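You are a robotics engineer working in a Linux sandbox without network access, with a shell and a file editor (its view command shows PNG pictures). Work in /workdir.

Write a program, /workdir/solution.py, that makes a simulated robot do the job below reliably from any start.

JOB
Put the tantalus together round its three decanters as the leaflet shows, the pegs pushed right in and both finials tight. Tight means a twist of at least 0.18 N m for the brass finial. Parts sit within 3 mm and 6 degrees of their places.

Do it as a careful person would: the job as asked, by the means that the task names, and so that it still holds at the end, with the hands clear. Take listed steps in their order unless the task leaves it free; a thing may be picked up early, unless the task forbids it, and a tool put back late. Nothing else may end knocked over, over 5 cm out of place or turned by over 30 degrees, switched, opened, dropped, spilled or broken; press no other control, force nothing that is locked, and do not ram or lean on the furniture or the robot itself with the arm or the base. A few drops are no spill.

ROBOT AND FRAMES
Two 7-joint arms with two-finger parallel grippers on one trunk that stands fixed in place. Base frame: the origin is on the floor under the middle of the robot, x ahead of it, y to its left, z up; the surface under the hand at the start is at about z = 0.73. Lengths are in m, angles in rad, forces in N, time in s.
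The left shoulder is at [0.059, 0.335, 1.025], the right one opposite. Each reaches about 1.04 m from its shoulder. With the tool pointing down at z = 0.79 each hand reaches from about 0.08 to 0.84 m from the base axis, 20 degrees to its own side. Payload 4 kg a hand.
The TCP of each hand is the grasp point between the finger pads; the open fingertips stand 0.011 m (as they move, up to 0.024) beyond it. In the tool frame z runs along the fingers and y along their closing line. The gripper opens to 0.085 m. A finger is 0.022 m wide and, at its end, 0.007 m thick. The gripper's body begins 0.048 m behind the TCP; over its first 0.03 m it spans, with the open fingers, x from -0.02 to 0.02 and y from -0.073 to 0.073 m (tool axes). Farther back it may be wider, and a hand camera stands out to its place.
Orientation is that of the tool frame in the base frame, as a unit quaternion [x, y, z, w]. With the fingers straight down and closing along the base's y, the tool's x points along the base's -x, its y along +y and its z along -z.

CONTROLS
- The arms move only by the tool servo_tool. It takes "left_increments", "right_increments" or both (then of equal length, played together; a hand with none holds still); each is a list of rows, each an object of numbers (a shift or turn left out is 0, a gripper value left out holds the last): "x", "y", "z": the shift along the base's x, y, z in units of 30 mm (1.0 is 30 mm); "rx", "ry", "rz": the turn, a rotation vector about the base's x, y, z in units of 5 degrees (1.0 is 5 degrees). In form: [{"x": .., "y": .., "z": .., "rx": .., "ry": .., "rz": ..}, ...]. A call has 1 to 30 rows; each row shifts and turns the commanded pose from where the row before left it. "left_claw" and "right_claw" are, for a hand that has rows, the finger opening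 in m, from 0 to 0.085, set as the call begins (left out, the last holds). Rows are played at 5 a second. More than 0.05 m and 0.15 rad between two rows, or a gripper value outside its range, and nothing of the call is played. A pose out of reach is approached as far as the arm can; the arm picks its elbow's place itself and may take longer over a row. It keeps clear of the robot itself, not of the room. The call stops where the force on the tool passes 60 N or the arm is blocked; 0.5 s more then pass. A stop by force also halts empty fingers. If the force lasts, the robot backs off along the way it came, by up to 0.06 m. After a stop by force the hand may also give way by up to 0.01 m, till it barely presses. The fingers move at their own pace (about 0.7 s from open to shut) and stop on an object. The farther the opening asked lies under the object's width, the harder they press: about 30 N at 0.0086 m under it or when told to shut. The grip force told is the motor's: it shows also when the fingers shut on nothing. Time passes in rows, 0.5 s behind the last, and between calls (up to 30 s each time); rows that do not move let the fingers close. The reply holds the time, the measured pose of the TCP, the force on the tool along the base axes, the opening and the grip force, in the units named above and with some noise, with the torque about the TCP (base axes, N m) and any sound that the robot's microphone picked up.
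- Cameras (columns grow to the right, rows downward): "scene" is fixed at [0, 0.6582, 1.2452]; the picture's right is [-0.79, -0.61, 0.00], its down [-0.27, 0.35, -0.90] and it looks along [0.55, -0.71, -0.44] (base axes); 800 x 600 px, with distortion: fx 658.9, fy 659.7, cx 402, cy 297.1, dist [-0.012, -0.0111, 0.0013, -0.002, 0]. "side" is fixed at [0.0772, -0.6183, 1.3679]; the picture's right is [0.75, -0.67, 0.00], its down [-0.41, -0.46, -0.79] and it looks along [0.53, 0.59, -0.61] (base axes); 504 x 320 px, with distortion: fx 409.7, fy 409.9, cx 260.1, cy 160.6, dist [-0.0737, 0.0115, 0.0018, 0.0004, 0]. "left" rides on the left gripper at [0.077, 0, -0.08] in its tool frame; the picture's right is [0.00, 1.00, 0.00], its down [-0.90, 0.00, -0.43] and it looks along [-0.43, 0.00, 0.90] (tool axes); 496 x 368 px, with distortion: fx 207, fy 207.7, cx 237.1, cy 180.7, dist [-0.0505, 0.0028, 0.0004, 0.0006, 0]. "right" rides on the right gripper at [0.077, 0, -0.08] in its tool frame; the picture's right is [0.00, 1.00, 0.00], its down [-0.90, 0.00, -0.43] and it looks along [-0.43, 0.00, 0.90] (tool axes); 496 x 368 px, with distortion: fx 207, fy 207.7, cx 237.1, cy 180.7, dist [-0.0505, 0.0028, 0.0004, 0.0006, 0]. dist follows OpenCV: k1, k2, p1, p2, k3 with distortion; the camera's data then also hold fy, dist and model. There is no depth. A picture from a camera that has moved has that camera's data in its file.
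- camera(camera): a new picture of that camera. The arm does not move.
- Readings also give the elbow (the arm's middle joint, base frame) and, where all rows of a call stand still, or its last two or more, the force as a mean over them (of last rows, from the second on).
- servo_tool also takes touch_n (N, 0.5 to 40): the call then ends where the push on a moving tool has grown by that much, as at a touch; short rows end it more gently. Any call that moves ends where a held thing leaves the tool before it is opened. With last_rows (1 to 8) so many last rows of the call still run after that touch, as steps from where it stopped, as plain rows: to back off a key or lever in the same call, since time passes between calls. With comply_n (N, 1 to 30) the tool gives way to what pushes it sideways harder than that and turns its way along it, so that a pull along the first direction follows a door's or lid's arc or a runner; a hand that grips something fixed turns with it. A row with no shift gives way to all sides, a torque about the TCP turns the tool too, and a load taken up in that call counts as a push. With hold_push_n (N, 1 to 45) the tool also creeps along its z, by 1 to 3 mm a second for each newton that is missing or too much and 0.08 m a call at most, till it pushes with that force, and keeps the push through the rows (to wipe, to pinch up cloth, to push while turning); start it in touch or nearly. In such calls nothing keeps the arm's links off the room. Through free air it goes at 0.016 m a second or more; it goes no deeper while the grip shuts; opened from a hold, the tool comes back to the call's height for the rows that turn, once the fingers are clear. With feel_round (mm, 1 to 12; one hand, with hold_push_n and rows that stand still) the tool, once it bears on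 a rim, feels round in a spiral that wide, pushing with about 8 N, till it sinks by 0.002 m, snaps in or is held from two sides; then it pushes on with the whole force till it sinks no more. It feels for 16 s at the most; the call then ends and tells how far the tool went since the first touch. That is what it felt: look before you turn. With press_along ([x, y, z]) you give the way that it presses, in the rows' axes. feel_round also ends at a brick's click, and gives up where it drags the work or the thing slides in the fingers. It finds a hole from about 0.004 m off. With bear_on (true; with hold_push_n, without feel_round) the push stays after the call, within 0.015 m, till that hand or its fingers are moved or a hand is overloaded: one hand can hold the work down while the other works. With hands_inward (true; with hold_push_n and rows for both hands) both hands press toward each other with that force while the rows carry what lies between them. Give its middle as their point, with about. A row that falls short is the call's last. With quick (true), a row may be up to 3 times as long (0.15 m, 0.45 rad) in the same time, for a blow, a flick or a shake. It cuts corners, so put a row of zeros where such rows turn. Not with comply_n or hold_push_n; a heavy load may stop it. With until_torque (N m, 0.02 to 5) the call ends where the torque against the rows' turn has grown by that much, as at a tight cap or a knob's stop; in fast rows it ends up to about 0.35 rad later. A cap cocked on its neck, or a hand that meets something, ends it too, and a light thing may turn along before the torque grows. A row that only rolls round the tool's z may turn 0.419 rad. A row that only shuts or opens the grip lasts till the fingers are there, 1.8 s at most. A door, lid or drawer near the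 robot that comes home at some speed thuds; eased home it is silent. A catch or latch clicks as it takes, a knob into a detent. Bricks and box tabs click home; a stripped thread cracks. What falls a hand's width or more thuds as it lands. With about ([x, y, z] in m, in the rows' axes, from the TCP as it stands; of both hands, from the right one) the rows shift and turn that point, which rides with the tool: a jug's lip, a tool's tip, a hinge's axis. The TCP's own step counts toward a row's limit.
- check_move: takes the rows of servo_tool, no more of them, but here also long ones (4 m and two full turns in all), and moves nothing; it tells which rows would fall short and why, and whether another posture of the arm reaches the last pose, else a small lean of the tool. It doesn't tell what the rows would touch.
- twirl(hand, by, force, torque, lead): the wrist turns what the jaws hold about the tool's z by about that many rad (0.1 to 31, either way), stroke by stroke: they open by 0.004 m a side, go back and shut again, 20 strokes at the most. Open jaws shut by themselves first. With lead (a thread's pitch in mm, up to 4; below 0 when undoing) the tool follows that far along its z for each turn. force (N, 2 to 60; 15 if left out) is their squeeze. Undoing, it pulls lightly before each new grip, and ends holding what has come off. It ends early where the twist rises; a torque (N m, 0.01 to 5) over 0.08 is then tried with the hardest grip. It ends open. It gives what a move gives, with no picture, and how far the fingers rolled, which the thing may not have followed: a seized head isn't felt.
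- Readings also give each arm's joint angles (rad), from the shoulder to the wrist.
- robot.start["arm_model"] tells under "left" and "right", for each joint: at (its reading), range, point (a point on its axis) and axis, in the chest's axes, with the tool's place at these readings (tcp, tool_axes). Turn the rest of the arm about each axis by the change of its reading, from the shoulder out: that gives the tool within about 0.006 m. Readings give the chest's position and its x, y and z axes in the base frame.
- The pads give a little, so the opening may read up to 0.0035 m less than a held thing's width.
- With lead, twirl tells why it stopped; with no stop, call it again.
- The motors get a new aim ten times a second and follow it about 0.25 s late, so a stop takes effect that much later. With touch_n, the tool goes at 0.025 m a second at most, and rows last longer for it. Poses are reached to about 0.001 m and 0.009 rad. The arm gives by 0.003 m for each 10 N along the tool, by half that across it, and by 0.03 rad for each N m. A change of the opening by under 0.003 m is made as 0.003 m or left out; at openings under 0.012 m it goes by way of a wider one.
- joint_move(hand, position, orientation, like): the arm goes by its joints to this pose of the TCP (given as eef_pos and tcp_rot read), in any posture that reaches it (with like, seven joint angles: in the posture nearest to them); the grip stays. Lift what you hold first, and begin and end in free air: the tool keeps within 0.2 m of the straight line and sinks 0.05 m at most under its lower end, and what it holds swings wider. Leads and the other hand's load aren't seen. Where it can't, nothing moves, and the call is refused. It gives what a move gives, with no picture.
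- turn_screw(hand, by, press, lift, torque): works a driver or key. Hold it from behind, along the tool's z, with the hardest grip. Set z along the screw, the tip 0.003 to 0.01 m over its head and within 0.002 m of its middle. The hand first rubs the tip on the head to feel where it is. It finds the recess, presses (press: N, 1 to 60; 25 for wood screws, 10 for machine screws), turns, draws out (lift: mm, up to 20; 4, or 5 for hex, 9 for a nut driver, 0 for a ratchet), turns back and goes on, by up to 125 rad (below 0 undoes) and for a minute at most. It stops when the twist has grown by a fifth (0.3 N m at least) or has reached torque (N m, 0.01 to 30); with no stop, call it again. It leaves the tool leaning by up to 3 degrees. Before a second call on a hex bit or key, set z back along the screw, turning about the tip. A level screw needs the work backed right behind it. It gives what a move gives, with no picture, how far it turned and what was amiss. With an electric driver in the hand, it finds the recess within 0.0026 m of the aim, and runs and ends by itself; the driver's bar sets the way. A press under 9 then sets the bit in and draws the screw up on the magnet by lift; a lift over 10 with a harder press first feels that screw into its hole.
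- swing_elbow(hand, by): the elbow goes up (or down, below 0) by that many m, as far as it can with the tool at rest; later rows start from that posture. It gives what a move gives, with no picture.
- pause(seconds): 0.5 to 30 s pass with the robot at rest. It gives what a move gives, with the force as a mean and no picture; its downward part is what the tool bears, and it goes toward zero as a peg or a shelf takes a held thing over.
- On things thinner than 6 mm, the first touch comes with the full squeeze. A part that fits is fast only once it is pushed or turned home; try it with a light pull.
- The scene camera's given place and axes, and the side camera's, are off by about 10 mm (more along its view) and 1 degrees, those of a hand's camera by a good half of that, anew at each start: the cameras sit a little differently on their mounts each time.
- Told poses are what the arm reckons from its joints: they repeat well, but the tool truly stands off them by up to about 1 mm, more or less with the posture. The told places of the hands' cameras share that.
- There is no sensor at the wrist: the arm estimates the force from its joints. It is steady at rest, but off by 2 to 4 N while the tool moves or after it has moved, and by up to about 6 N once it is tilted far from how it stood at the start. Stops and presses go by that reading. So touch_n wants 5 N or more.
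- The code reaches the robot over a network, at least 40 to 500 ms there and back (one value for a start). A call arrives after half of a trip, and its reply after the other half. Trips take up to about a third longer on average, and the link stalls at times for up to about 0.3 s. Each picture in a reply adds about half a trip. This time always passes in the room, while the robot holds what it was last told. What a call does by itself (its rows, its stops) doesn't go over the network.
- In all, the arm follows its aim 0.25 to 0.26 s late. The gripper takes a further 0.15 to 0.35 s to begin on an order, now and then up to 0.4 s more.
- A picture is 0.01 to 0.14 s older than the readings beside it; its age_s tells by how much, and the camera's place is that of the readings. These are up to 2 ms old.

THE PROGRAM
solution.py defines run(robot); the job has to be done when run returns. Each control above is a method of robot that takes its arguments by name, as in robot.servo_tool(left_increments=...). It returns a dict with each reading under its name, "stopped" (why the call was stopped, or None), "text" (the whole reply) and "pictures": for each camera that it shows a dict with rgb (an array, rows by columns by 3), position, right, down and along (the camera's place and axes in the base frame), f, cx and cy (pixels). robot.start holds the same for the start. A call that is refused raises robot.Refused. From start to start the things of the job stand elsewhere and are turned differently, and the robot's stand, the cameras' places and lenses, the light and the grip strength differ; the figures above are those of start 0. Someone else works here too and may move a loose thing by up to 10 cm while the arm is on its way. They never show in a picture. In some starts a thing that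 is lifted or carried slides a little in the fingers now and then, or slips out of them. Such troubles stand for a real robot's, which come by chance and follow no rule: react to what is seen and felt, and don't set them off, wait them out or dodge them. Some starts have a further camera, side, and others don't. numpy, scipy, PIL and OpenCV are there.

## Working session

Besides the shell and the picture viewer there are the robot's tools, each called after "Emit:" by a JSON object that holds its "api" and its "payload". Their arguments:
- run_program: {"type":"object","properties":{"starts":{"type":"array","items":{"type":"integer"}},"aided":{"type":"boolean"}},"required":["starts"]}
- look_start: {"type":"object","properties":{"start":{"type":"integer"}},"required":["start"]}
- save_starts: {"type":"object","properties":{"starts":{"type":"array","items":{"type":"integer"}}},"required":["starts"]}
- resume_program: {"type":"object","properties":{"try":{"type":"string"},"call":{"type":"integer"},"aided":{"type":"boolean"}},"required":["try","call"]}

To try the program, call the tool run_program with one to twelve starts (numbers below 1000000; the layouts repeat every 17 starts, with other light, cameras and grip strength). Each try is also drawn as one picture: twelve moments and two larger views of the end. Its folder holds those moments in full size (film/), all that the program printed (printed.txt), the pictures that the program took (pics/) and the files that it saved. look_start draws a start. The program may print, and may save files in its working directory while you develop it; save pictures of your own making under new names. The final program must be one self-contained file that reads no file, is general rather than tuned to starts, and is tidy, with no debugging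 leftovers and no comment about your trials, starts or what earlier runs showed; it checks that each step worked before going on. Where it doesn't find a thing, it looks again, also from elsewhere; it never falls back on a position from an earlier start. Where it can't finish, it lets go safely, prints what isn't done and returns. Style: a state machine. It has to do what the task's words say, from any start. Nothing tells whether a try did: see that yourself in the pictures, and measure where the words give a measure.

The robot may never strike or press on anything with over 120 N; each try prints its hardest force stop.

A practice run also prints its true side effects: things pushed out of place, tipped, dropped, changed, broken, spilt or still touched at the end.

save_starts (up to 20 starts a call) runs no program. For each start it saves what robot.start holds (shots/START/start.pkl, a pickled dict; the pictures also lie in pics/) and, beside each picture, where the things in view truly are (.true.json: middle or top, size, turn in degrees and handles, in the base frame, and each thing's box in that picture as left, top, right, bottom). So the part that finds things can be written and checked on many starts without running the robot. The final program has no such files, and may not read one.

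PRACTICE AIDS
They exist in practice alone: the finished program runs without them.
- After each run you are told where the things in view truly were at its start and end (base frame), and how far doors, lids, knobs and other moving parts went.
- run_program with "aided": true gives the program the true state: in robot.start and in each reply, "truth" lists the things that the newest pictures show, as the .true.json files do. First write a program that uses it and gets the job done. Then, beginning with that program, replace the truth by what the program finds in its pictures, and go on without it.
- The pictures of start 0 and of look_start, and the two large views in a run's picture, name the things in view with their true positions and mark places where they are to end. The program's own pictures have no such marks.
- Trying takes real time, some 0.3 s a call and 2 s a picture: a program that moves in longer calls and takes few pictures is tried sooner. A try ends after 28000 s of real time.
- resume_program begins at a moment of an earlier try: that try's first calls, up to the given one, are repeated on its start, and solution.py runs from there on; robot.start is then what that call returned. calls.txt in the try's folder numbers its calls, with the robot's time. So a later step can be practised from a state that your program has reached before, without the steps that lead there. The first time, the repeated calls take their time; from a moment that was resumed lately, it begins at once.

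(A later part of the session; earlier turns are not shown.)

```bash
cd /workdir; cat src/b_vision.py src/c_search.py
```

```text
# ---------------------------------------------------------------- pictures

def camera_pose(picture):
    pose = shift(picture["position"])
    axes = np.c_[picture["right"], picture["down"], picture["along"]]
    pose[:3, :3] = Rotation.from_matrix(axes).as_matrix()
    return pose


COLOURS = ("wood", "brass", "red", "green", "blue", "paper", "table", "seam")
LINEAR = np.linspace(0, 1, 256, dtype=np.float32) ** 2.2


def ramp(x, off, on):
    return np.clip((x - off) / (on - off), 0, 1)


def colour_maps(light):
    """How much each pixel looks like each of COLOURS, given its light relative to the table's.

    A seam is an edge between two faces of pale wood. The last map tells how far a pixel
    can be trusted: not where it is black or glaring.
    """
    r, g, b = np.moveaxis(np.log(cv2.GaussianBlur(light, (0, 0), 0.7) + 0.012), -1, 0)
    level, red, blue = (r + g + b) / 3, r - g, b - g
    warm, yellow = red + 0.1 * level.clip(max=0), 0.17 * level.clip(max=0) - blue
    table = ramp(abs(warm), 0.25, 0.15) * ramp(abs(yellow), 0.4, 0.25)
    slope = np.hypot(*np.gradient(level))
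    maps = [ramp(warm, 0.15, 0.3) * ramp(red, 1.25, 1) * ramp(blue, -1.3, -1) * ramp(blue, 0.3, 0.1),
            ramp(yellow - 0.6 * red.clip(0), 0.15, 0.45) * ramp(red, -0.35, -0.15),
            ramp(red, 0.95, 1.3) * ramp(blue, 0.55, 0.35),
            ramp(red, -0.35, -0.7) * ramp(blue, -0.15, -0.45),
            ramp(blue, 0.45, 0.85) * ramp(level, -0.6, -1) * ramp(red, 0.4, 0.2),
            ramp(blue, 0.2, 0.4) * ramp(level, -1.6, -1.1) * ramp(red, 0, -0.15),
            table * ramp(level, -1.4, -0.9),
            ramp(slope, 0.04, 0.2) * cv2.erode(table * ramp(level, -2.6, -2), np.ones((5, 5))),
            ramp(level, -4, -3.3) * ramp(level, 1, 0.6).clip(0.2)]
    return np.dstack(maps)


class View:
    """A picture of a hand camera, with the tool's pose, opening and load at that moment."""

    def __init__(self, picture, mount, tool, width, load=None):
        self.told, self.mount, self.tool = camera_pose(picture), mount, tool
        self.held = {load: copy.copy(load)}
        self.focal = np.array([picture["f"], picture.get("fy", picture["f"])])
        self.centre = np.array([picture["cx"], picture["cy"]])
        self.dist = picture.get("dist", (0,) * 5)
        self.rgb = np.ascontiguousarray(picture["rgb"], np.uint8)
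        self.open = self.past_the_hand(width)
        self.colours = None

    def sort_colours(self, table_light):
        """Keep the colour maps, each weighted by the last, which is the trust in a pixel."""
        maps = colour_maps(self.light / table_light)
        maps[..., -1] *= self.open
        maps[..., :-1] *= maps[..., -1:]
        self.colours = (maps * 255).astype(np.uint8)

    @property
    def light(self):
        return cv2.LUT(self.rgb, LINEAR)

    @property
    def pose(self):
        return self.told @ self.mount

    def project(self, points):
        """Pixel places of points in the base frame; what is not ahead lands far outside."""
        pose = self.pose
        local = (points - pose[:3, 3]) @ pose[:3, :3]
        depth = np.maximum(local[..., 2], 1e-3)
        x, y = local[..., 0] / depth, local[..., 1] / depth
        rr = np.minimum(x * x + y * y, 4)
        k1, k2, p1, p2, k3 = self.dist
        gain = 1 + rr * (k1 + rr * (k2 + rr * k3))
        pixels = np.stack([x * gain + 2 * p1 * x * y + p2 * (rr + 2 * x * x),
                           y * gain + 2 * p2 * x * y + p1 * (rr + 2 * y * y)], -1)
        return np.where(local[..., 2:] > 0.02, pixels * self.focal + self.centre, -1e4)

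    def past_the_hand(self, width):
        """The mask of the pixels that the hand's own fingers leave free."""
        mask = np.zeros(self.rgb.shape[:2], np.uint8)
        mask[4:-4, 4:-4] = 1
        spheres = hand_spheres(width)
        spheres = spheres[(spheres[:, 2] > -0.09) & (np.abs(spheres[:, 0]) < 0.02)]
        centres = apply(self.tool, spheres[:, :3])
        depths = (centres - self.pose[:3, 3]) @ self.pose[:3, 2]
        for pixel, radius in zip(self.project(centres), spheres[:, 3] / depths * self.focal[0]):
            if np.abs(pixel).max() < 2000:
                cv2.circle(mask, tuple(np.round(pixel).astype(int)), int(radius * 1.1 + 2.5), 0, -1)
        return mask

    @staticmethod
    def sample(image, pixels, how=cv2.INTER_LINEAR):
        """The image's values at pixel places (n, m, 2), zero outside it."""
        return cv2.remap(image, pixels.astype(np.float32), None, how)

    def shows(self, points, pixels, others=(), slack=1.5 * MM):
        """Which points are in the picture, neither behind the hand nor behind another part."""
        seen = self.sample(self.open, pixels[None], cv2.INTER_NEAREST)[0] > 0
        eye = self.pose[:3, 3]
        sight = unit(points - eye)
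        for part in (self.held.get(other, other) for other in others):
            if (norm(np.cross(sight, part.centre - eye), axis=1)[seen] < norm(part.shape.half)).any():
                seen &= ~hidden(points, eye, part.shape.solids, part.pose, slack)
        return seen


def hidden(points, eye, solids, pose, slack):
    """Which points lie behind solids at a pose, these taken to be larger by a slack."""
    eye = apply(inv(pose), eye)
    rays = apply(inv(pose), points)[:, None] - eye + 1e-9
    half = solids[:, 3:6] + slack
    half[:, :2] -= 0.15 * solids[:, 6:]
    ends = [(solids[:, :3] + side * np.maximum(half, 0) - eye) / rays for side in (-1, 1)]
    enter, leave = np.minimum(*ends).max(-1), np.maximum(*ends).min(-1)
    before = 1 - (3 * MM + 2 * max(slack, 0)) / norm(rays, axis=-1)
    return ((enter < leave) & (leave > 0) & (enter < before)).any(1)


class Trace:
    """The visible edge samples of a shape in a view, and the picture's contrast across them."""

    STEP = 0.5

    def __init__(self, view, shape, pose, others, reach):
        eye = view.pose[:3, 3]
        edges = carried(pose, shape.edges(apply(inv(pose), eye)[0]))
        back = unit(eye - edges[:, :3])
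        one, two = (back * edges[:, 6:9]).sum(1), (back * edges[:, 9:12]).sum(1)
        keep = (np.maximum(one, two) > 0.15) & (np.minimum(abs(one), abs(two)) > 0.08)
        keep &= view.shows(edges[:, :3], view.project(edges[:, :3]), others)
        keep &= ~hidden(edges[:, :3], eye, shape.solids[:len(shape.blocks)], pose, -0.7 * MM)
        edges, self.outline = edges[keep], (one * two < 0)[keep]
        self.local = apply(inv(pose), edges[:, :3])
        self.pixels = view.project(edges[:, :3])
        along = unit(view.project(edges[:, :3] + 1e-4 * edges[:, 3:6]) - self.pixels)
        self.normal = along[:, ::-1] * (-1, 1)
        outward = view.project(edges[:, :3] + 1e-4 * (edges[:, 6:9] + edges[:, 9:12])) - self.pixels
        self.normal *= np.where((outward * self.normal).sum(1) < 0, -1, 1)[:, None]
        self.offsets = np.arange(-reach - 1, reach + 1.01, self.STEP)
        self.contrast = np.zeros((len(edges), len(self.offsets)))
        if len(edges):
            steps = np.arange(-reach - 2, reach + 2.01, self.STEP)
            across = self.pixels[:, None] + steps[:, None] * self.normal[:, None]
            image = view.light
            light = sum(view.sample(image, across + k * along[:, None], cv2.INTER_CUBIC)
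                        for k in (-1, 0, 1)).clip(0) / 3
            self.rise = norm(light[:, 4:] - light[:, :-4], axis=2)
            level = (light[:, 4:] + light[:, :-4]).mean(2) / 2
            self.contrast = self.rise / (level + 0.004) ** 0.75

    def best_slide(self, reach):
        """The shift in the picture that lays the most samples on edges."""
        slides = grid(*[np.arange(-reach, reach + 0.1)] * 2)
        slides = slides[norm(slides, axis=1) <= reach]
        columns = np.round((slides @ self.normal.T - self.offsets[0]) / self.STEP).astype(int)
        found = np.sqrt(np.minimum(self.contrast, 1))[np.arange(len(self.normal)), columns].mean(1)
        return slides[np.argmax(found * (1 - 0.1 * (norm(slides, axis=1) / reach) ** 2))]

    def match(self, spread, slide=(0, 0)):
        """For each sample the offset to the likeliest edge near it, and that edge's weight."""
        rise = self.rise
        peak = np.zeros(rise.shape, bool)
        peak[:, 1:-1] = (rise[:, 1:-1] >= rise[:, :-2]) & (rise[:, 1:-1] > rise[:, 2:])
        away = self.offsets - (self.normal @ slide)[:, None]
        merit = peak * np.minimum(self.contrast, 0.6) * np.exp(-0.5 * (away / spread) ** 2)
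        rows, k = np.arange(len(rise)), merit.argmax(1).clip(1, rise.shape[1] - 2)
        a, b, c = rise[rows, k - 1], rise[rows, k], rise[rows, k + 1]
        offset = self.offsets[k] + self.STEP * 0.5 * (a - c) / np.minimum(a - 2 * b + c, -1e-9)
        weight = np.clip((self.contrast[rows, k] - 0.06) / 0.25, 0, 1) * (merit[rows, k] > 0.01)
        return np.where(weight > 0, offset, 0), weight


def doubt(sizes, axes=UPRIGHT):
    """How firmly a pose is known, from its likely errors (mm, degrees) along some axes."""
    both = np.kron(np.eye(2), axes[:3, :3])
    return both @ np.diag(1 / (np.array(sizes) * np.repeat((MM, DEG), 3)) ** 2) @ both.T


LEVEL, PROPPED = doubt((15, 15, 0.3, 0.15, 0.15, 8)), doubt((6, 6, 4, 8, 8, 8))
STANDING, MOUNTED = doubt((2, 2, 0.2, 0.15, 0.15, 1)), doubt((5, 5, 7, 0.6, 0.6, 0.6))


def fit_edges(views, shape, pose, firmness, others, reach, mounts=()):
    """Lay a shape on the edges in the views, up to reach pixels from where a pose puts it.

    The camera mounts that are listed are corrected along the way. Gives the pose and the
    share of the shape's edges that were found.
    """
    back = shift(-shape.middle)
    now = first = pose @ inv(back)
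    size, swell = 7 + 6 * len(mounts), 0.0
    spreads = [s for s in (2.5, 2.0, 1.5, 1.2, 1.0) if s <= reach]
    for spread in spreads:
        sliding = spread == spreads[0] and reach > 3
        matches = []
        for view in views:
            trace = Trace(view, shape, now @ back, others, reach + 3 if sliding else 5)
            if len(trace.local) >= 6:
                offset, weight = trace.match(spread, trace.best_slide(reach) if sliding else (0, 0))
                matches.append((view, trace, trace.pixels + offset[:, None] * trace.normal, weight))
        for again in range(3):
            H, g = np.zeros((size, size)), np.zeros(size)
            hits = samples = 0
            for view, trace, target, weight in matches:
                P = apply(now @ back, trace.local)
                pixels = view.project(P + np.r_[np.zeros((1, 3)), 1e-5 * np.eye(3)][:, None])
                across = ((pixels - target) * trace.normal).sum(-1)
                error, slope = across[0] + swell * trace.outline, (across[1:] - across[0]).T / 1e-5
                J = np.zeros((len(P), size))
                J[:, :7] = np.c_[slope, np.cross(P - now[:3, 3], slope), trace.outline]
                for k, mount in enumerate(mounts):
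                    if mount is view.mount:
                        lever, axes = np.cross(P - view.pose[:3, 3], slope), view.told[:3, :3]
                        J[:, 7 + 6 * k:13 + 6 * k] = -np.c_[slope @ axes, lever @ axes]
                scale = reach if sliding and not again else 0.45 * spread
                trust = weight / (1 + (error / scale) ** 2) / (0.15 + 0.01 * len(P))
                H += J.T @ (J * trust[:, None])
                g += J.T @ (trust * error)
                hits += ((weight > 0.2) & (abs(error) < 0.8)).sum()
                samples += len(P)
            prior = block_diag(firmness, 1 / 0.4 ** 2, *(MOUNTED for _ in mounts))
            strayed = np.hstack([between(first, now), swell, *(between(UPRIGHT, m) for m in mounts)])
            step = -np.linalg.solve(H + prior, g + prior @ strayed)
            now, swell = moved(now, step[:6]), swell + step[6]
            for mount, motion in zip(mounts, step[7:].reshape(-1, 6)):
                mount[:] = moved(mount, motion)
    return now @ back, hits / max(samples, 1)


def fit_mouth(views, pose, others):
    """Shift a standing decanter so that the even, dark ring of its mouth matches the views.

    Gives the pose and how well it matches, up to 1.
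    """
    moves = grid(*[np.arange(-4.5, 4.6, 0.25) * MM] * 2, [0])
    radii = np.array([9.7, 11.6, 13.2, 15.1]) * MM
    rings, scores = hoops(pose, [NECK_TOP] * 4, radii, 32).reshape(4, 32, 3), []
    for view in views:
        seen = view.shows(rings[1], view.project(rings[1]), others)
        if seen.sum() >= 10:
            light = np.log(view.light + 0.01)
            shades = [view.sample(light, view.project(ring[seen] + moves[:, None])) for ring in rings]
            unlike = norm(shades - np.median(shades[1], axis=1)[:, None], axis=-1).clip(max=0.5)
            scores.append((1, -1, -1, 1) @ unlike.mean(-1))
    if not scores:
        return pose, 0
    score = np.mean(scores, axis=0) - 0.04 * (norm(moves, axis=1) / (4 * MM)) ** 2
    return shift(moves[score.argmax()]) @ pose, score.max()


# ---------------------------------------------------------------- finding the parts

CORNER, CELL, CELLS = np.array([0.1, -0.9, TABLE]), np.array([5, 5, 8]) * MM, (220, 300, 19)
FLOOR = (CORNER + CELL * grid(*map(np.arange, CELLS[:2]), [0])).reshape(*CELLS[:2], 3)


def to_cells(points):
    """The indices of the floor cells under points."""
    cells = np.round((points[..., :2] - CORNER[:2]) / CELL[:2]).astype(int)
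    return tuple(np.moveaxis(cells.clip(0, np.array(CELLS[:2]) - 1), -1, 0))


def footprints(parts):
    """The mask of the floor cells that lie under parts."""
    mask = np.zeros(CELLS[:2], np.uint8)
    for part in parts:
        rows, columns = to_cells(apply(part.pose, part.shape.skin))
        cv2.fillConvexPoly(mask, cv2.convexHull(np.c_[columns, rows].astype(np.int32)), 1)
    return mask


def table_light(views):
    """The colour of the lit table top, which fills most of the space ahead of the robot."""
    points = grid(np.arange(0.5, 0.7, 0.01), np.arange(-0.5, 0.2, 0.01), [TABLE])
    found = []
    for view in views:
        pixels = view.project(points)
        found.append(view.sample(view.light, pixels[None])[0][view.shows(points, pixels)])
    found = np.vstack(found)
    return np.median(found[found[:, 1] >= np.median(found[:, 1])], axis=0)


class Volume:
    """Cells over the table, each with how far the views agree that it shows each colour."""

    def __init__(self, views):
        self.cells = np.zeros((len(COLOURS), *CELLS), np.float16)
        for k in range(CELLS[2]):
            layer = FLOOR + Z * k * CELL[2]
            total = sum(view.sample(view.colours, view.project(layer), cv2.INTER_NEAREST)
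                        / np.float32(255) for view in views)
            self.cells[..., k] = np.moveaxis(total[..., :-1] / (total[..., -1:] + 0.3), -1, 0)

    def table_top(self):
        """The mask of the floor cells where the table is bare, and two opposite corners of it."""
        seen = self.cells[COLOURS.index("table"), :, :, 0].astype(np.float32)
        bare = cv2.morphologyEx((seen > 0.6).astype(np.uint8), cv2.MORPH_OPEN, np.ones((5, 5)))
        _, labels = cv2.connectedComponents(cv2.dilate(bare, np.ones((9, 9))))
        bare *= labels == np.bincount(labels[bare > 0], minlength=1).argmax()
        rows = cv2.morphologyEx(bare, cv2.MORPH_OPEN, np.ones((13, 13))).any(1)
        places = FLOOR[rows][:, seen[rows].sum(0) > rows.sum() / 4, :2]
        if not places.size:
            raise Setback("the table is not in view")
        return bare, np.array([places[0, 0], places[-1, -1]])

    def take_out(self, part):
        """Empty the cells that a known part accounts for."""
        near = norm(FLOOR[..., :2] - part.centre[:2], axis=-1) < norm(part.shape.half) + 0.01
        points = FLOOR[near][:, None] + np.outer(np.arange(CELLS[2]) * CELL[2], Z)
        free = part.shape.distance(apply(inv(part.pose), points)) > 4 * MM
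        self.cells[COLOURS.index(part.colour)][near] *= free

    def candidates(self, part, rest, places, count):
        """Poses, at some of the places, in which the part fills cells of its colour and no others."""
        cells = self.cells[COLOURS.index(part.colour)].astype(np.float32)
        strides = np.array(cells.strides) // cells.itemsize
        reach = np.ones([2 * int(part.shape.half.min() / CELL[0] + 1) + 1] * 2)
        low = cv2.dilate(cells[..., :7].max(-1), reach) > 0.2
        places = places[(cells[..., 12] > 0.15 if part.shape is LEAFLET else low)[to_cells(places)]]
        starts = np.round((places - CORNER) / CELL).astype(int) @ strides

        def scores(which, probes):
            filled, spilt = (cells.take(starts[which, None] + p, mode="clip") for p in probes)
            return filled.mean(1) - spilt.mean(1)

        points = [apply(rest, p) for p in part.shape.probes(part.colour)]
        points = [p[(p[:, 2] > -3 * MM) & (p[:, 2] < 0.14)] for p in points]
        ways = int(np.clip(norm(points[0][:, :2], axis=1).max() / (2 * MM), 16, 90))
        found, chosen = [], []
        for heading in headings(part.shape, rest, ways):
            probes = [np.round(apply(heading, p) / CELL).astype(int) @ strides for p in points]
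            best = np.argsort(-scores(slice(None), [p[::7] for p in probes]))[:150]
            found += [(score, places[k], heading @ rest) for score, k in zip(scores(best, probes), best)]
        for score, place, way in sorted(found, key=lambda entry: -entry[0])[:1500]:
            if score > 0.08 and len(chosen) < count and not any(
                    norm(p - place) < 0.02 and w[:, 2] @ way[:, 2] > 0 for p, w in chosen):
                chosen.append((place, way))
        return [shift(place) @ way for place, way in chosen]


def headings(shape, rest, count):
    """Turns about the vertical; a round part that stands on end needs but one."""
    count = 1 if shape.round and abs(rest[2, 2]) > 0.99 else count
    return turn(np.outer(np.arange(count) * 2 * np.pi / count, Z))


def agreement(part, pose, views, others):
    """How much of what the views show of a part, taken to be at a pose, has its colour."""
    points = apply(pose, part.shape.probes(part.colour)[0])
    total = np.zeros(len(COLOURS) + 1)
    for view in views:
        pixels = view.project(points)
        seen = view.shows(points, pixels, others)
        total += view.sample(view.colours, pixels[None], cv2.INTER_NEAREST)[0][seen].sum(0) / 255
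    return total[COLOURS.index(part.colour)] / (total[-1] + 2)


def lying(shape, pose):
    """A pose turned about the part's axis so that its y is level, where that changes nothing."""
    if not shape.round:
        return pose
    level = np.cross(Z, pose[:3, 2]) if abs(pose[2, 2]) < 0.99 else Y - pose[:3, 2] * pose[1, 2]
    result = pose.copy()
    result[:3, :2] = np.c_[np.cross(unit(level), pose[:3, 2]), unit(level)]
    return result


def at_rest(shape, pose):
    """The nearest pose in which the shape rests on the table."""
    pose = lying(shape, pose)
    rests = [rest @ spin for rest in shape.rests for spin in (UPRIGHT, turn(Z * np.pi))]
    rest = max(rests, key=lambda T: T[2, :3] @ pose[2, :3])
    level = pose[:3, :3] @ rest[:3, :3].T
    heading = np.arctan2(level[1, 0] - level[0, 1], level[0, 0] + level[1, 1])
    return shift([*apply(pose, shape.middle)[0, :2], TABLE]) @ turn(Z * heading) @ rest


def resting(shape, pose):
    """Whether a pose is one in which the shape rests on the table."""
    return stride(between(shape.like(at_rest(shape, pose), pose), pose)) < MM


def stride(steps):
    """How far any point of a hand or a part moves, roughly, for shifts and turns."""
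    return norm(steps[..., :3], axis=-1) + 0.15 * norm(steps[..., 3:], axis=-1)


ORDER = ("green", "red", "blue")
FLAT_TOPPED = (PLINTH, RACK, PEG_REST)
IN_GROOVE = shift(np.array([-47, 0, 16.3]) * MM) @ turn(Y * np.pi / 2)
GROOVES = [turn(Z * way) @ shift(Y * y * MM) @ IN_GROOVE for way in (0, np.pi) for y in (-28, 28)]
FOUND, FARTHEST = 0.35, 0.95


class World:
    """What is known of the table and of the things on it."""

    def __init__(self):
        self.plinth, self.bar = Part("plinth", PLINTH, "wood"), Part("bar", BAR, "wood")
        self.posts = [Part("post", POST, "wood") for _ in range(2)]
        self.pegs = [Part("peg", PEG, "brass") for _ in range(2)]
        self.finials = [Part("finial", FINIAL, "brass") for _ in range(2)]
        self.decanters = [Part(f"{colour} decanter", DECANTER, colour) for colour in ORDER]
        self.stoppers = [Part(f"{colour} stopper", STOPPER, colour) for colour in ORDER]
        self.peg_rest = Part("peg rest", PEG_REST, "seam")
        self.fixtures = [Part("leaflet", LEAFLET, "paper"), Part("rack", RACK, "seam"), self.peg_rest]
        self.pieces = [self.bar, *self.posts, *self.decanters, *self.stoppers,
                       *self.pegs, *self.finials]
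        self.parts = [self.plinth, *self.fixtures, *self.pieces]
        self.table, self.top = np.zeros(CELLS[:2], np.uint8), np.zeros((0, 2))

    def note_table(self, bare, corners):
        """Add to what is known of the table: the mask of its free cells and its corners."""
        corners = np.vstack([self.top, corners])
        self.top = np.array([corners.min(0), corners.max(0)])
        self.table |= bare & self.over_table(FLOOR, 0.01)

    def over_table(self, points, margin):
        return ((points[..., :2] > self.top[0] - margin) & (points[..., :2] < self.top[1] + margin)).all(-1)

    def around(self, *left_out):
        """The things whose place is known, but for some."""
        return [part for part in self.parts if part.sure and part not in left_out]

    def loose(self):
        return [part for part in self.pieces if part.sure and not part.slot]

    def clearance(self, parts):
        """For each floor cell, the distance to parts, to unknown things and to the table's rim."""
        free = np.pad(self.table & (1 - footprints(parts)), 1)
        return cv2.distanceTransform(free, cv2.DIST_L2, 5)[1:-1, 1:-1] * CELL[0]

    def ground(self, area):
        """The places in an area where a thing could lie: on the table, and on other things."""
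        heights = np.where(self.over_table(FLOOR, 0.03), 0.0, -1.0)
        for part in self.around():
            near = footprints([part]) > 0
            local = apply(inv(part.pose), FLOOR[near] + 5 * MM * Z)
            top = np.full(len(local), part.shape.high[2] if part.shape in FLAT_TOPPED else -1)
            for x, y, radius, floor in part.shape.holes if part is self.plinth else ():
                top[norm(local[:, :2] - (x, y), axis=1) < radius] = floor
            heights[near] = np.where(part.shape.distance(local) < 0, top, heights[near])
        places = FLOOR + heights[..., None] * Z
        return places[area & (heights == 0)], places[area & (heights > 0)]

    def put(self, part, pose):
        """Note a part's pose; what is fitted to the plinth goes with it."""
        for rider in self.pieces if part is self.plinth else ():
            if rider.slot:
                rider.pose = pose @ inv(part.pose) @ rider.pose
        part.pose, part.sure = pose, True

    def best_views(self, part, pose, views):
        """The five views that show a part at a pose best, of those that show a good deal of it."""
        points, others = apply(pose, part.shape.probes(part.colour)[0][::4]), self.around(part)
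        shown = {view: view.shows(points, view.project(points), others).mean() for view in views}
        return sorted((view for view in views if shown[view] > 0.15),
                      key=lambda view: -shown[view] / norm(view.pose[:3, 3] - points.mean(0)))[:5]

    def refit(self, part, pose, views, reach=8, firmness=LEVEL, mounts=()):
        """Fit a part from a pose on; gives the new pose and how well it matches, up to 1."""
        others = self.around(part)
        flat = firmness is LEVEL and resting(part.shape, pose)
        pose, share = fit_edges(views, part.shape, pose, firmness, others, reach, mounts)
        pose = at_rest(part.shape, pose) if flat else lying(part.shape, pose)
        return pose, share * np.sqrt(min(1, 1.5 * agreement(part, pose, views, others)))

    def follow_up(self, part, views, near=LEVEL, far=LEVEL):
        """Fit a part where it is thought to be or, if that matches clearly better, farther off.

        Cut glass shows so many edges that a free fit matches it almost anywhere.
        """
        close = self.refit(part, part.pose, views, 3, near)
        wide = self.refit(part, self.refit(part, part.pose, views, 16, far)[0], views, 3, far)
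        margin = 0.08 if far is LEVEL else 0.35 if part.colour in ORDER else 0.12
        pose, quality = wide if wide[1] > close[1] + margin else close
        return part.shape.like(pose, part.pose), quality

    def find_upright(self, part, pose, views):
        """Note just where a post or a decanter stands in the plinth, if the views show that."""
        if part.shape is DECANTER:
            pose, quality = fit_mouth(views, pose, self.around(part))
        else:
            pose, quality = fit_edges(views, POST, pose, STANDING, self.around(part), 4)
        if quality > (0.25 if part.shape is DECANTER else 0.4):
            part.pose = pose

    def reorient(self, part, views):
        """Try every way in which a part can lie where it was found, and keep the best match."""
        height = max(0, apply(part.pose, part.shape.skin)[:, 2].min() - TABLE)
        place = shift([*part.centre[:2], TABLE + height * (height > 4 * MM)])
        fits = [self.refit(part, part.pose, views)]
        for rest in part.shape.rests if part.shape in (STOPPER, FINIAL) else ():
            fits += [self.refit(part, place @ heading @ rest, views) for heading in headings(part.shape, rest, 8)]
        pose = max(fits, key=lambda fit: fit[1])[0]
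        level = self.refit(part, pose, views, 4)
        propped = self.refit(part, self.refit(part, pose, views, 6, PROPPED)[0], views, 4, PROPPED)
        part.pose, quality = propped if propped[1] > level[1] + 0.1 else level
        part.sure = quality > FOUND

    def guesses(self, part, volume, area):
        """Poses that a part may be in, with their odds, the likeliest kinds first."""
        on_table, raised = self.ground(area & (part.shape is LEAFLET or FLOOR[..., 0] < FARTHEST))
        if part.shape is PEG and self.peg_rest.sure:
            yield from ((1.2, self.peg_rest.pose @ groove) for groove in GROOVES)
        if part is self.peg_rest:
            for peg in volume.candidates(self.pegs[0], IN_GROOVE, on_table, 3):
                yield from ((1.2, peg @ inv(groove)) for groove in GROOVES[:2])
        if part.pose is not None:
            yield from ((1, pose) for pose in (part.pose, *part.dropped_in))
        usual, *unusual = part.shape.rests
        kinds = [(1, usual, on_table, 5), *((0.75, rest, on_table, 3) for rest in unusual)]
        if part in self.pieces:
            kinds += [(0.65, rest, raised, 2) for rest in part.shape.rests]
        for odds, rest, places, count in kinds:
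            yield from ((odds, pose) for pose in volume.candidates(part, rest, places, count))

    def search(self, wanted, views, volume, area=True):
        """Look for parts in an area, or all over the table; those that are found become sure."""
        for part in self.around():
            volume.take_out(part)
        for part in wanted:
            best_merit = 0
            for odds, pose in self.guesses(part, volume, area):
                if best_merit > 0.8 * odds and odds < 1:
                    break
                near = self.best_views(part, pose, views)
                pose, quality = self.refit(part, self.refit(part, pose, near)[0], near, 4)
                if quality > FOUND and odds * quality > best_merit and self.has_room(part, pose):
                    best_merit, best = odds * quality, pose
            if best_merit:
                self.put(part, part.shape.like(best, turn(Z * -np.pi / 2)) if part is self.plinth else best)
                volume.take_out(part)

    def has_room(self, part, pose):
        """Whether a part could be at a pose without lying within another."""
        points = apply(pose, part.shape.probes(part.colour)[0])
        return all((other.shape.distance(apply(inv(other.pose), points)) < -MM).mean() < 0.15
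                   for other in self.around(part, self.peg_rest))
```

```bash
cd /workdir; cat src/e_plans.py; cat dev/hook.py; cat dev/mock.py
```

```text
# ---------------------------------------------------------------- grips and plans

HOVER, LIFT, SLACK = 55 * MM, 30 * MM * Z, 18 * MM

Hold = namedtuple("Hold", "pose width cost")
Goal = namedtuple("Goal", "pose way hands")
Leg = namedtuple("Leg", "hand hold width take leave stop")


def holds(shape, height, width, tilts, backs, rolls=(0,), spin=0, aside=0, cost=0):
    """Tool poses in a part's frame for gripping it at a height on its axis, or aside (mm, degrees).

    The tool is tilted about the closing line, rolled across it, and kept back from the axis.
    The first of each list is the best.
    """
    found = []
    for tilt, back, roll in itertools.product({*tilts, *np.negative(tilts)}, backs,
                                              {*rolls, *np.negative(rolls)}):
        pose = (turn(Z * spin * DEG) @ shift((aside * MM, 0, height * MM)) @ turn(X * roll * DEG)
                @ turn(Y * tilt * DEG) @ DOWN @ shift(-Z * back * MM))
        if gaps(hand_spheres(width * MM + SLACK), pose, [Part("held", shape, pose=UPRIGHT)]) > 2 * MM:
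            awkward = abs(abs(tilt) - tilts[0]) / 70 + abs(back - backs[0]) / 10 + abs(roll) / 60
            found.append(Hold(pose, width * MM, cost + awkward))
    return found


HOLDS = {
    POST: (holds(POST, 106, 26, (65, 57, 48, 75, 90, 105), (10,), spin=90)
           + holds(POST, 106, 46, (65, 57, 75, 90), (10, 18), cost=0.5)),
    PEG: (holds(PEG, 0, 15, (110,), (15,))
          + holds(PEG, 4, 15, (90, 100), (18, 19.5), cost=0.6)),
    DECANTER: (holds(DECANTER, 123, 29, range(0, 76, 15), (14,))
               + holds(DECANTER, 55, 58, (60, 75, 90), (5,), cost=1.5)),
    STOPPER: (holds(STOPPER, 38, 29, range(0, 91, 15), (10, 14, 17))
              + holds(STOPPER, 5, 16, (115, 100, 130), (16,), cost=1.5)
              + holds(STOPPER, 26, 52, (0,), (14, 18), (90,), cost=3)),
    BAR: (holds(BAR, 49.7, 12, (0, 20), (10, 19), (0, 15, 28, 40, 55, 75, 95))
          + [hold for aside in (0, 70, -70, 110, -110)
             for hold in holds(BAR, 6.75, 13.5, (0, 35), (14,), (90,), aside=aside, cost=abs(aside) / 50)]),
    FINIAL: (holds(FINIAL, 11.3, 26, range(0, 91, 15), (15.7, 18, 20))
             + holds(FINIAL, 13, 26, (0,), (16,), (90,), cost=3)),
}


def rate(shape, options, pose, way, obstacles, least_gap=2.5 * MM):
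    """The cost, by hand, hold and spin, of taking or leaving a part that comes or goes by a way."""
    costs = np.empty((len(HANDS), len(options), len(shape.spins)))
    tools = pose @ shape.spins @ np.array([hold.pose for hold in options])[:, None]
    widths = np.array([hold.width for hold in options])
    for (k, hand), width in itertools.product(enumerate(HANDS), set(widths)):
        alike = tools[widths == width]
        costs[k, widths == width] = effort(hand, alike, (way, -HOVER * alike[..., :3, 2]),
                                           hand_spheres(width + SLACK), obstacles, least_gap)
    return costs


def stops(world, part, keep_free):
    """Free places to put a part down at: for each its pose, its cost and the number of its rest."""
    clearance = world.clearance(world.around() + keep_free)
    spots = FLOOR[::3, ::3][clearance[::3, ::3] > 25 * MM]
    found = []
    for number, rest in enumerate(part.shape.rests[:2] if len(spots) else ()):
        for heading in headings(part.shape, rest, 8 if number else 12):
            skin = apply(heading @ rest, part.shape.skin[::2])
            room = clearance[to_cells(spots[:, None] + skin)].min(1)
            for handy in grid((0.4, 0.55)[:1 + (part.shape.round and not number)], (0.3, 0, -0.3), [TABLE]):
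                costs = norm(spots - handy, axis=1) + 3 * (1 - room.clip(max=0.06) / 0.06) ** 2
                k = costs.argmin()
                if room[k] > 15 * MM:
                    found.append((shift(spots[k]) @ heading @ rest, costs[k] + 0.5 * number, number))
    return found


def plan(world, part, goal, obstacles, keep_free, tool_states):
    """Yield first legs, the best first, of ways to bring a part to a goal.

    Without a goal any free place will do. The way may lead by stops on the table, where the
    part is turned over, gripped anew or left for the other hand. A hold costs more each time
    that it has been tried on the part, so that the plans don't go round in circles.
    """
    shape, options = part.shape, HOLDS[part.shape]
    own = np.array([[hold.cost + 0.4 * part.tried[hand, h] for h, hold in enumerate(options)] for hand in HANDS])
    first = rate(shape, options, part.pose, LIFT, obstacles, (0.5 if part.snags else 1.5) * MM) + own[..., None]
    poses, rates, to_go = [], [], []
    if goal:
        poses, rates, to_go = [goal.pose], [rate(shape, options, goal.pose, goal.way, obstacles)], [0]
        rates[0][[hand not in goal.hands for hand in HANDS]] = np.inf
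        if shape is FINIAL:
            rates[0][:, [hold.pose[2, 2] > -0.999 for hold in options]] = np.inf
    if np.isinf(first).all() or (goal and np.isinf(rates[0]).all()):
        return
    for by_stops in (False, True) if goal else (True,):
        if by_stops:
            for pose, cost, number in stops(world, part, [] if goal else keep_free):
                poses.append(pose)
                rates.append(rate(shape, options, shift(2 * MM * Z) @ pose, LIFT, obstacles) + cost / 2)
                to_go.append(np.inf if goal or number else cost / 2)
        if not poses:
            return
        best = np.array(rates).min(-1)
        links = 1 + (best[:, None] + best + own).min((-1, -2))
        for _ in range(3):
            to_go = list(np.minimum(to_go, (links + to_go).min(1)))
        totals = first.min(-1) + best + np.reshape(to_go, (-1, 1, 1))
        legs = []
        for stop, k, h in zip(*np.unravel_index(np.argsort(totals, None)[:12], totals.shape)):
            takes, leaves = (pose @ shape.spins @ options[h].pose for pose in (part.pose, poses[stop]))
            a, b = to_states(HANDS[k], takes), to_states(HANDS[k], leaves)
            costs = (to_go[stop] + first[k, h][:, None] + rates[stop][k, h]
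                     + 0.3 * stride(a - tool_states[k])[:, None] + 0.6 * stride(a[:, None] - b))
            for _ in range(3):
                i, j = np.unravel_index(costs.argmin(), costs.shape)
                if costs[i, j] < (20 if by_stops else 3):
                    legs.append((costs[i, j], Leg(HANDS[k], h, options[h].width, takes[i], leaves[j],
                                                  None if goal and not stop else poses[stop])))
                near = 2 if shape.round else 0
                costs[max(i - near, 0):i + near + 1] = costs[:, max(j - near, 0):j + near + 1] = np.inf
        yield from (leg for _, leg in sorted(legs, key=lambda entry: entry[0]))


# ---------------------------------------------------------------- the leaflet

class Slot:
    """A place on the plinth for one of some parts, and the slots of what bears it.

    The part goes in along its axis by depth, and waits before that by lead farther out. A light
    touch leaves it short of home by short. All three count along the part's z. A part that
    stands out by more than within has met the rim; out is how far the one in the slot does.
    play is how far a part may be off to the side and still go in.
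    """

    def __init__(self, parts, pose, depth, lead, short=0.0, within=9 * MM, hosts=(), play=MM):
        self.parts, self.pose, self.hosts, self.play = parts, pose, hosts, play
        self.depth, self.lead, self.short, self.within = depth, lead, short, within
        self.out, self.done = 0.0, False

    @property
    def part(self):
        return next((part for part in self.parts if part.slot is self), None)

    def place(self, plinth_pose):
        """The pose of a part that is home, given where the parts that bear it stand."""
        pose = plinth_pose @ self.pose
        if self.hosts:
            spots = np.array([apply(host.part.pose, Z * (self.pose[2, 3] + self.depth - host.pose[2, 3]))[0]
                              for host in self.hosts])
            pose[:2, 3] = spots.mean(0)[:2]
            if len(spots) == 2:
                across = spots[1] - spots[0]
                pose[:3, :3] = turn(Z * np.arctan2(across[1], across[0]))[:3, :3]
        return pose

    def way_out(self, pose):
        """The shift from a part's pose at home to where it waits before going in."""
        return pose[..., :3, 2] * (self.depth + self.lead)


def leaflet(world):
    """The steps of the leaflet, each with the slots that it fills, from left to right."""
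    ends, foot = (-POST_SPAN, POST_SPAN), PLINTH_TOP - TENON
    stud = STUD_TOP - POST_TOP
    posts = [Slot(world.posts, shift((x, 0, foot)), TENON, 12 * MM) for x in ends]
    pegs = [Slot(world.pegs, shift((x, -PLINTH_FRONT - PEG_HEAD, PEG_HEIGHT)) @ turn(-X * np.pi / 2),
                 PEG_HEAD - PEG_LENGTH, -8 * MM, short=-18 * MM) for x in ends]
    decanters = [Slot([part], shift((k * POCKET_PITCH, 0, POCKET_FLOOR)), PLINTH_TOP - POCKET_FLOOR,
                      12 * MM, play=1.6 * MM) for part, k in zip(world.decanters, (-1, 0, 1))]
    stoppers = [Slot([part], host.pose @ shift(Z * (NECK_TOP - PLUG)), PLUG, 20 * MM, 13 * MM, 13 * MM,
                     [host], 1.4 * MM)
                for part, host in zip(world.stoppers, decanters)]
    bar = [Slot([world.bar], shift(Z * (foot + POST_TOP)), stud, 12 * MM, hosts=posts)]
    finials = [Slot(world.finials, host.pose @ shift(Z * (POST_TOP + BAR_THICK)), stud - BAR_THICK,
                    30 * MM, 6.5 * MM, 9 * MM, [host], 0.7 * MM) for host in posts]
    return dict(posts=posts, pegs=pegs, decanters=decanters, stoppers=stoppers, bar=bar, finials=finials)


SHUT, ROUND_A_PEG = hand_spheres(0), np.vstack([hand_spheres(0), hand_spheres(15 * MM + SLACK)])
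PUSHER = (turn(X * np.pi / 2) @ shift((0, -18.7 * MM, 17.3 * MM))
          @ turn(Z * np.pi / 2) @ turn(Y * -20 * DEG) @ DOWN)
WEB_GRIPS = np.array([shift((x, 0, 46.5 * MM)) @ turn(Z * way) @ DOWN
                      for x in (-POCKET_PITCH / 2, POCKET_PITCH / 2) for way in (np.pi / 2, -np.pi / 2)])
WEB, WORK_ROOM = 11.5 * MM, Shape(blocks=[((0, 0, 50), (380, 420, 100))])


def backstop_poses():
    """Poses of a shut hand that touches the plinth from behind, beside a post at x = 0."""
    plinth, post = Part("plinth", PLINTH, pose=UPRIGHT), Part("post", POST, pose=shift(Z * 7 * MM))
    back, aside, heading, half = grid((0, 5), (-35, -30, -25, 25, 30, 35), (83, 90, 97), (0, 180)).T * DEG
    tools = (turn(np.outer(back, -X)) @ turn(np.outer(aside, Y))
             @ turn(np.outer(heading + half, Z)) @ DOWN)
    tools[:, :3, 3] = (0, PLINTH_FRONT + 20 * MM, 18 * MM) - 21 * MM * tools[:, :3, 2]
    tools[:, 1, 3] -= gaps(SHUT[SHUT[:, 2] > 5 * MM], tools, [plinth])
    return tools[(gaps(SHUT, tools, [plinth]) > -0.3 * MM) & (gaps(SHUT, tools, [post]) > 8 * MM)]


BACKSTOPS = backstop_poses()


def lane_costs(slot, plinth_poses, obstacles):
    """For each hand, the cost of pushing a peg all the way into its slot."""
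    poses = plinth_poses @ slot.pose
    return np.array([effort(hand, poses @ PUSHER, [slot.way_out(poses)], ROUND_A_PEG, obstacles, 4 * MM)
                     for hand in HANDS])


def teams(slot, plinth_pose, obstacles):
    """Ways to push a peg, the best first: the cost, the pushing hand and the other's pose."""
    lanes = lane_costs(slot, plinth_pose[None], obstacles)[:, 0]
    tools = plinth_pose @ shift(X * slot.pose[0, 3]) @ BACKSTOPS
    back = plinth_pose[:3, 1] * 10 * MM
    found = []
    for pusher, backer, lane in zip(HANDS, HANDS[::-1], lanes):
        costs = lane + effort(backer, tools, [back, back - HOVER * tools[:, :3, 2]], SHUT, obstacles)
        found += [(cost, pusher, tool) for cost, tool in zip(costs, tools) if np.isfinite(cost)]
    return sorted(found, key=lambda entry: entry[0])


def work_pose(world, steps):
    """A pose of the plinth, near its present one, where the hands get at peg holes and studs."""
    moves = grid(np.arange(-0.09, 0.091, 0.01), np.arange(-0.12, 0.121, 0.006), np.arange(-12, 13, 4) * DEG)
    poses = turn(np.outer(moves[:, 2], Z)) @ world.plinth.pose
    poses[:, :3, 3] = world.plinth.pose[:3, 3] + moves * (1, 1, 0)
    far = norm(moves[:, :2], axis=1)
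    costs = 10 * far + 60 * (far - 0.04).clip(0) + 2 * abs(moves[:, 2]) + 0.5 * (stride(moves) > MM)
    fixtures = [part for part in world.fixtures if part.sure]
    costs[gaps(PLINTH.spheres(), poses, fixtures) < 12 * MM] = np.inf
    costs[world.clearance([])[to_cells(apply(poses, PLINTH.skin))].min(1) == 0] += 3
    for peg, finial in zip(steps["pegs"], steps["finials"]):
        costs += lane_costs(peg, poses, fixtures).min(0) if not peg.done else 0
        tools = poses @ finial.pose @ shift(Z * 33 * MM) @ turn(np.outer((0, np.pi), Z))[:, None] @ DOWN
        costs += np.min([effort(hand, tools, [HOVER * Z], SHUT, []) for hand in HANDS], axis=(0, 1))
    best, least = None, np.inf
    for k in np.argsort(costs)[:300]:
        if costs[k] >= least:
            break
        cost = costs[k]
        for peg in steps["pegs"]:
            team = teams(peg, poses[k], fixtures)[:1]
            cost += 0 if peg.done else team[0][0] - lane_costs(peg, poses[[k]], fixtures).min() if team else np.inf
        if cost < least:
            best, least = poses[k], cost
    if best is None:
        raise Setback("there is no place for the plinth where the hands get at it")
    return best
import pickle, time, traceback, os, resource
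np.set_printoptions(suppress=True, precision=1, linewidth=250, legacy='1.25')
_MD = np.repeat((MM, DEG), 3)
_NAMES = {'plinth': 'tantalus plinth', 'post': 'end post', 'bar': 'locking bar', 'peg': 'brass peg', 'finial': 'brass finial', 'leaflet': 'tantalus leaflet'}
class _Robot:
    def __init__(s, robot):
        s.r = robot; s.start = robot.start; s.Refused = robot.Refused; s.n = 0; s.t = robot.start.get('time', 0); s.truth = []; s.last = None
        s.f = open('log.txt', 'w', buffering=1); s.depth = 0
    def log(s, *a): print(f'{s.n:4d} {s.t:6.0f} ' + ' ' * s.depth, *a, file=s.f)
    def __getattr__(s, name):
        def call(**k):
            s.n += 1
            if name == 'swing_elbow': before = (s.last or s.start)[k['hand'] + '_joint angles']
            try: r = getattr(s.r, name)(**k)
            except s.Refused as e: s.log('REFUSED', name, e); raise
            if 'time' in r: s.t = r['time']
            if name == 'camera': s.truth = r.get('truth') or []
            elif name == 'check_move':
                for key in r:
                    if 'fall short' in key: s.log('  short:', key, str(r[key])[:230])
            else:
                s.last = r
                if r.get('stopped') and 'as much as' not in r['stopped']: s.log('STOPPED', r['stopped'][:150])
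                for key in r:
                    if 'sound' in key or 'hear' in key: s.log('SOUND', r[key])
                if name == 'swing_elbow': s.log('SWING', k['hand'], np.round(before, 2).tolist(), '->', np.round(r[k['hand'] + '_joint angles'], 2).tolist(), 'elbow', np.round(r[k['hand'] + '_elbow'], 3).tolist(), r.get('stopped'))
                if name == 'joint_move': s.log('JOINT_MOVE', r[k['hand'] + '_joint angles'])
                if name == 'twirl': s.log('twirl', k['by'], r.get('fingers rolled'), r.get('strokes'), 'z', r[k['hand'] + '_eef_pos'], 'M', r[k['hand'] + '_moment'], 'F', r[k['hand'] + '_force'], 'w', r[k['hand'] + '_width'])
            return r
        return call
def _err(R, part, pose):
    c = apply(pose, part.shape.middle * (1, 1, 29 / 27.75) if part.shape is BAR else part.shape.middle)[0]
    L = [t for t in R.truth if t['name'] == _NAMES.get(part.name, part.name)]
    if not L: return ''
    t = min(L, key=lambda t: norm(c - t['centre']))
    return f"err {(c - t['centre']) / MM} tilt {np.arccos(np.clip(pose[2, 2], -1, 1)) / DEG:.0f}/{t.get('tilt', 0)}" + (f" yaw {np.arctan2(pose[1, 0], pose[0, 0]) / DEG:.1f}/{t['yaw']}" if not part.shape.round and pose[2, 2] > 0.9 else '')
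def _st(arm): return str((arm.state / _MD).round().astype(int))
def _traced(name, show=lambda *a, **k: '', after=None):
    f = getattr(Job, name)
    def g(self, *a, **k):
        R = self.robot; R.log(name.upper() if name in _STATES else name, show(self, *a, **k)); R.depth += 1
        try:
            r = f(self, *a, **k)
            if after: R.log('->', after(self, r, *a, **k))
            return r
        except Setback as e:
            if name in _STATES: R.log('SETBACK', e)
            raise
        finally: R.depth -= 1
    setattr(Job, name, g)
_STATES = 'survey seek make_room posts move_plinth pegs decanters stoppers bar finials check recover give_up finish'.split()
for _n in _STATES: _traced(_n, lambda s: f'cpu {time.process_time():.0f}', (lambda s, r: '\n' + '\n'.join(f'      {p.name} {p.sure} ' + (f'{p.centre / MM} ' + _err(s.robot.everything(), p, p.pose) if p.pose is not None else '') for p in s.world.parts)) if _n == 'survey' else None)
_traced('take', lambda s, arm, part, leg: f"{part.name} {arm.hand} {(to_states(arm.hand, leg.take) / _MD).round()} -> {(to_states(arm.hand, leg.leave) / _MD).round()} {'stop' if leg.stop is not None else ''}", lambda s, r, arm, *a: f'w {arm.width / MM:.1f} F {arm.force}')
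_traced('put_down'); _traced('put_anywhere'); _traced('insert'); _traced('feed'); _traced('back_up', after=lambda s, r, stay, *a: f'{_st(stay)} F {stay.force}'); _traced('drive_home'); _traced('tighten'); _traced('press_on_top'); _traced('line_up')
_traced('measure', after=lambda s, r, *a: f'out {r / MM:.1f}')
_traced('lower', lambda s, arm, goal: f'F {arm.force}', lambda s, r, arm, goal: f'{between(goal, arm.pose) / _MD} F {arm.force}')
_traced('push', lambda s, arm, ahead, distance, limit, stay=None: f'{distance / MM:.1f} lim {limit}', lambda s, r, *a: f'gone {r[0] / MM:.1f} {r[1]}')
_traced('look_round', after=lambda s, r, *a: f'{len(r)} views')
_play = Job.play
def _logged_play(self, paths, claw=None, still=2, **o):
    start = {arm: arm.pose for arm in paths}
    r = _play(self, paths, claw, still, **o)
    if still == 3 and any(paths.values()): self.robot.log('   ', ' | '.join(f'{arm.hand[0]} {between(start[arm], arm.pose)[:3] / MM} F {arm.force}' for arm in paths))
    return r
Job.play = _logged_play
_follow = Job.follow
def _logged_follow(self, arm, path, claw=None):
    t = self.robot.t; _follow(self, arm, path, claw)
    tw = wound(posture(arm.hand, arm.pose)[3], arm.twist)
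    self.robot.log(f'go {arm.hand[0]} {_st(arm)} n{len(path)} {self.robot.t - t:.0f}s twist {arm.twist / DEG:.0f}/{tw / DEG:.0f} bend {posture(arm.hand, arm.pose)[2]:.2f} q {self.robot.last[arm.hand + "_joint angles"]}' + (f' OFF {(arm.state - path[-1]) / _MD}' if stride(arm.state - path[-1]) > 4 * MM else ''))
Job.follow = _logged_follow
_look = Job.look
def _logged_look(self, arm):
    v = _look(self, arm); R = self.robot; v.meta = (R.n, arm.hand, v.told, v.tool, arm.width); v.truth = R.truth
    for t in R.truth:
        R.all = [u for u in R.all if u['name'] != t['name'] or norm(np.subtract(u['centre'], t['centre'])) > 0.01] + [t]
    return v
Job.look = _logged_look
def _everything(R):
    class E: truth = R.all
    return E
_Robot.everything = _everything; _Robot.all = []
def _record(kind, part, prior, pose, quality, views, world, extra=None):
    J = _JOB[0]
    pickle.dump(dict(n=J.robot.n, kind=kind, part=world.parts.index(part), prior=prior, pose=pose, quality=quality, views=[v.meta for v in views], mounts={h: a.mount.copy() for h, a in J.arms.items()}, lights=dict(J.lights), world=[(p.pose, p.sure) for p in world.parts], extra=extra, truth=views[-1].truth if views else None), _FITS); _FITS.flush()
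_follow_up = World.follow_up
def _logged_follow_up(self, part, views, near=LEVEL, far=LEVEL):
    pose, q = _follow_up(self, part, views, near, far); R = _JOB[0].robot
    held = [a for a in _JOB[0].arms.values() if a.load is part]
    _record('follow', part, part.pose, pose, q, views, self, (near, far))
    R.log(f"fit {part.name}{' held' if held else ''} q {q:.2f} x{len(views)} d {between(part.pose @ shift(part.shape.middle), pose @ shift(part.shape.middle)) / _MD}", _err(R, part, pose))
    return pose, q
World.follow_up = _logged_follow_up
_find_upright = World.find_upright
def _logged_find_upright(self, part, prior, views):
    old = part.pose; _find_upright(self, part, prior, views); R = _JOB[0].robot; pose = part.pose
    _record('upright', part, prior, pose, float(pose is not old), views, self, (None, None))
    R.log(f"host {part.name} {'ok' if pose is not old else 'UNSEEN'} x{len(views)} d {between(prior, pose) / _MD}", _err(R, part, pose))
World.find_upright = _logged_find_upright
_JOB = []
def run(robot):
    global _FITS
    _FITS = open('fits.pkl', 'wb')
    job = Job(_Robot(robot)); _JOB.append(job)
    try: job.run()
    except Exception:
        job.robot.log(traceback.format_exc()); print(traceback.format_exc()[-600:])
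    print(f'time {job.robot.t:.0f} calls {job.robot.n} cpu {time.process_time():.0f} mem {resource.getrusage(0).ru_maxrss // 1024}')
from t15 import *
import traceback
class Refused(Exception): pass
class Fake:
    Refused=Refused
    def __init__(s,n):
        s.start=pickle.load(open(f'/workdir/shots/{n}/start.pkl','rb')); s.t=0; s.calls=0
        s.pose={h:toolof(s.start,h) for h in HANDS}; s.w={h:0.085 for h in HANDS}
        s.tw={h:np.pi-OUTWARD[h]*s.start[h+'_joint angles'][6] for h in HANDS}; s.want=None; s.worst=1; s.f={h:np.zeros(3) for h in HANDS}
    def reply(s,stopped=None):
        r={'stopped':stopped,'time':s.t}
        for h in HANDS:
            r[h+'_eef_pos']=s.pose[h][:3,3]; r[h+'_tcp_rot']=Rotation.from_matrix(s.pose[h][:3,:3]).as_quat(); r[h+'_width']=s.w[h]
            r[h+'_joint angles']=[1,1,0,1,1,1]+[(np.pi-s.tw[h])*OUTWARD[h]]; r[h+'_force']=s.f[h]
        return r
    def servo_tool(s,**k):
        s.calls+=1; n=0
        for h in HANDS:
            rows=k.get(h+'_increments',[]); assert len(rows)<=30
            if h+'_increments' in k: assert rows
            t=0
            for row in rows:
                m=np.array([row.get(a,0) for a in ('x','y','z','rx','ry','rz')])*ROW_UNITS
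                if norm(m[:3])>0.05 or norm(m[3:])>0.15: raise Refused(f'row {m}')
                s.pose[h]=moved(s.pose[h],m); s.tw[h]=wound(posture(h,s.pose[h])[3],s.tw[h])
                t+=max(0.2,norm(m[:3])/0.025 if 'touch_n' in k else 0)
                s.worst=min(s.worst,leeway(h,to_states(h,s.pose[h],s.tw[h])))
            n=max(n,t)
            if h+'_claw' in k: s.w[h]=k[h+'_claw'] or s.want or 0
        s.t+=n+0.8
        return s.reply()
    def swing_elbow(s,**k): return s.reply()
    def check_move(s,**k):
        for v in k.values(): assert len(v)<=30
        s.t+=0.3; return {}
    def twirl(s,hand,by,**k): s.t+=by*5; s.w[hand]=0.038; return s.reply('the twist at the wrist rose to the torque asked for' if by>5 else None)
class Mock(Job):
    def __init__(s,n,verbose):
        s.n=n; super().__init__(Fake(n)); s.world=world(n); s.steps=leaflet(s.world); s.v=verbose; s.legs=[]; s.world.follow_up=lambda part,*a:(part.pose,1)
    def survey(s):
        for p in s.world.parts: p.sure=True
        return 'make_room'
    def see(s,arm): s.robot.t+=0.5; return None
    def spot(s,part,views,within=0): pass
    def seek(s): return s.survey()
    def track(s,arm,view): pass
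    def locate(s,slot,views): return slot.place(s.world.plinth.pose)
    def measure(s,slot,views):
        if slot.part.shape is FINIAL and getattr(s,'tight',0): slot.out=0
        slot.part.pose=s.locate(slot,views)@shift(Z*np.sign(slot.depth)*slot.out)
        return slot.out
    def tighten(s,slot): s.tight=1; super().tighten(slot); s.tight=0
    def check(s):
        s.look_round(s.world.plinth.centre+0.1*Z,0.2); return 'finish'
    def lower(s,arm,goal): s.slide(arm,goal,4*MM,touch_n=7)
    def push(s,arm,ahead,distance,limit,stay=None):
        d=distance-(7*MM if limit>25 or limit==20 else 6*MM if limit==22 else 0)
        s.slide(arm,shift(ahead*d)@arm.pose); s.robot.t+=d/0.002; return d,limit>21
    def take(s,arm,part,leg):
        s.robot.want=leg.width
        s.legs.append(f"{part.name.split()[-1][:3]}{arm.hand[0].upper()}{'*' if leg.stop is not None else ''}")
        if s.v: print('  take',part.name,arm.hand,(to_states(arm.hand,leg.take)/MD).round(),'->',(to_states(arm.hand,leg.leave)/MD).round(),'stop' if leg.stop is not None else '',round(s.robot.t),round(time.time()-T0))
        try: super().take(arm,part,leg)
        finally: s.robot.want=None
    def move_plinth(s):
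        s.robot.want=None; return super().move_plinth()
if __name__=='__main__':
    ns=[int(a) for a in sys.argv[1:] if a!='v']
    for n in ns:
        T0=time.time(); m=Mock(n,'v' in sys.argv)
        try: m.run()
        except Exception: print(traceback.format_exc(limit=-1)[-200:])
        print(f'== {n}: sim {m.robot.t:.0f} s, calls {m.robot.calls}, cpu {time.time()-T0:.0f}, leeway {m.robot.worst:.2f}',' '.join(m.legs),dict(m.setbacks),flush=True)
```

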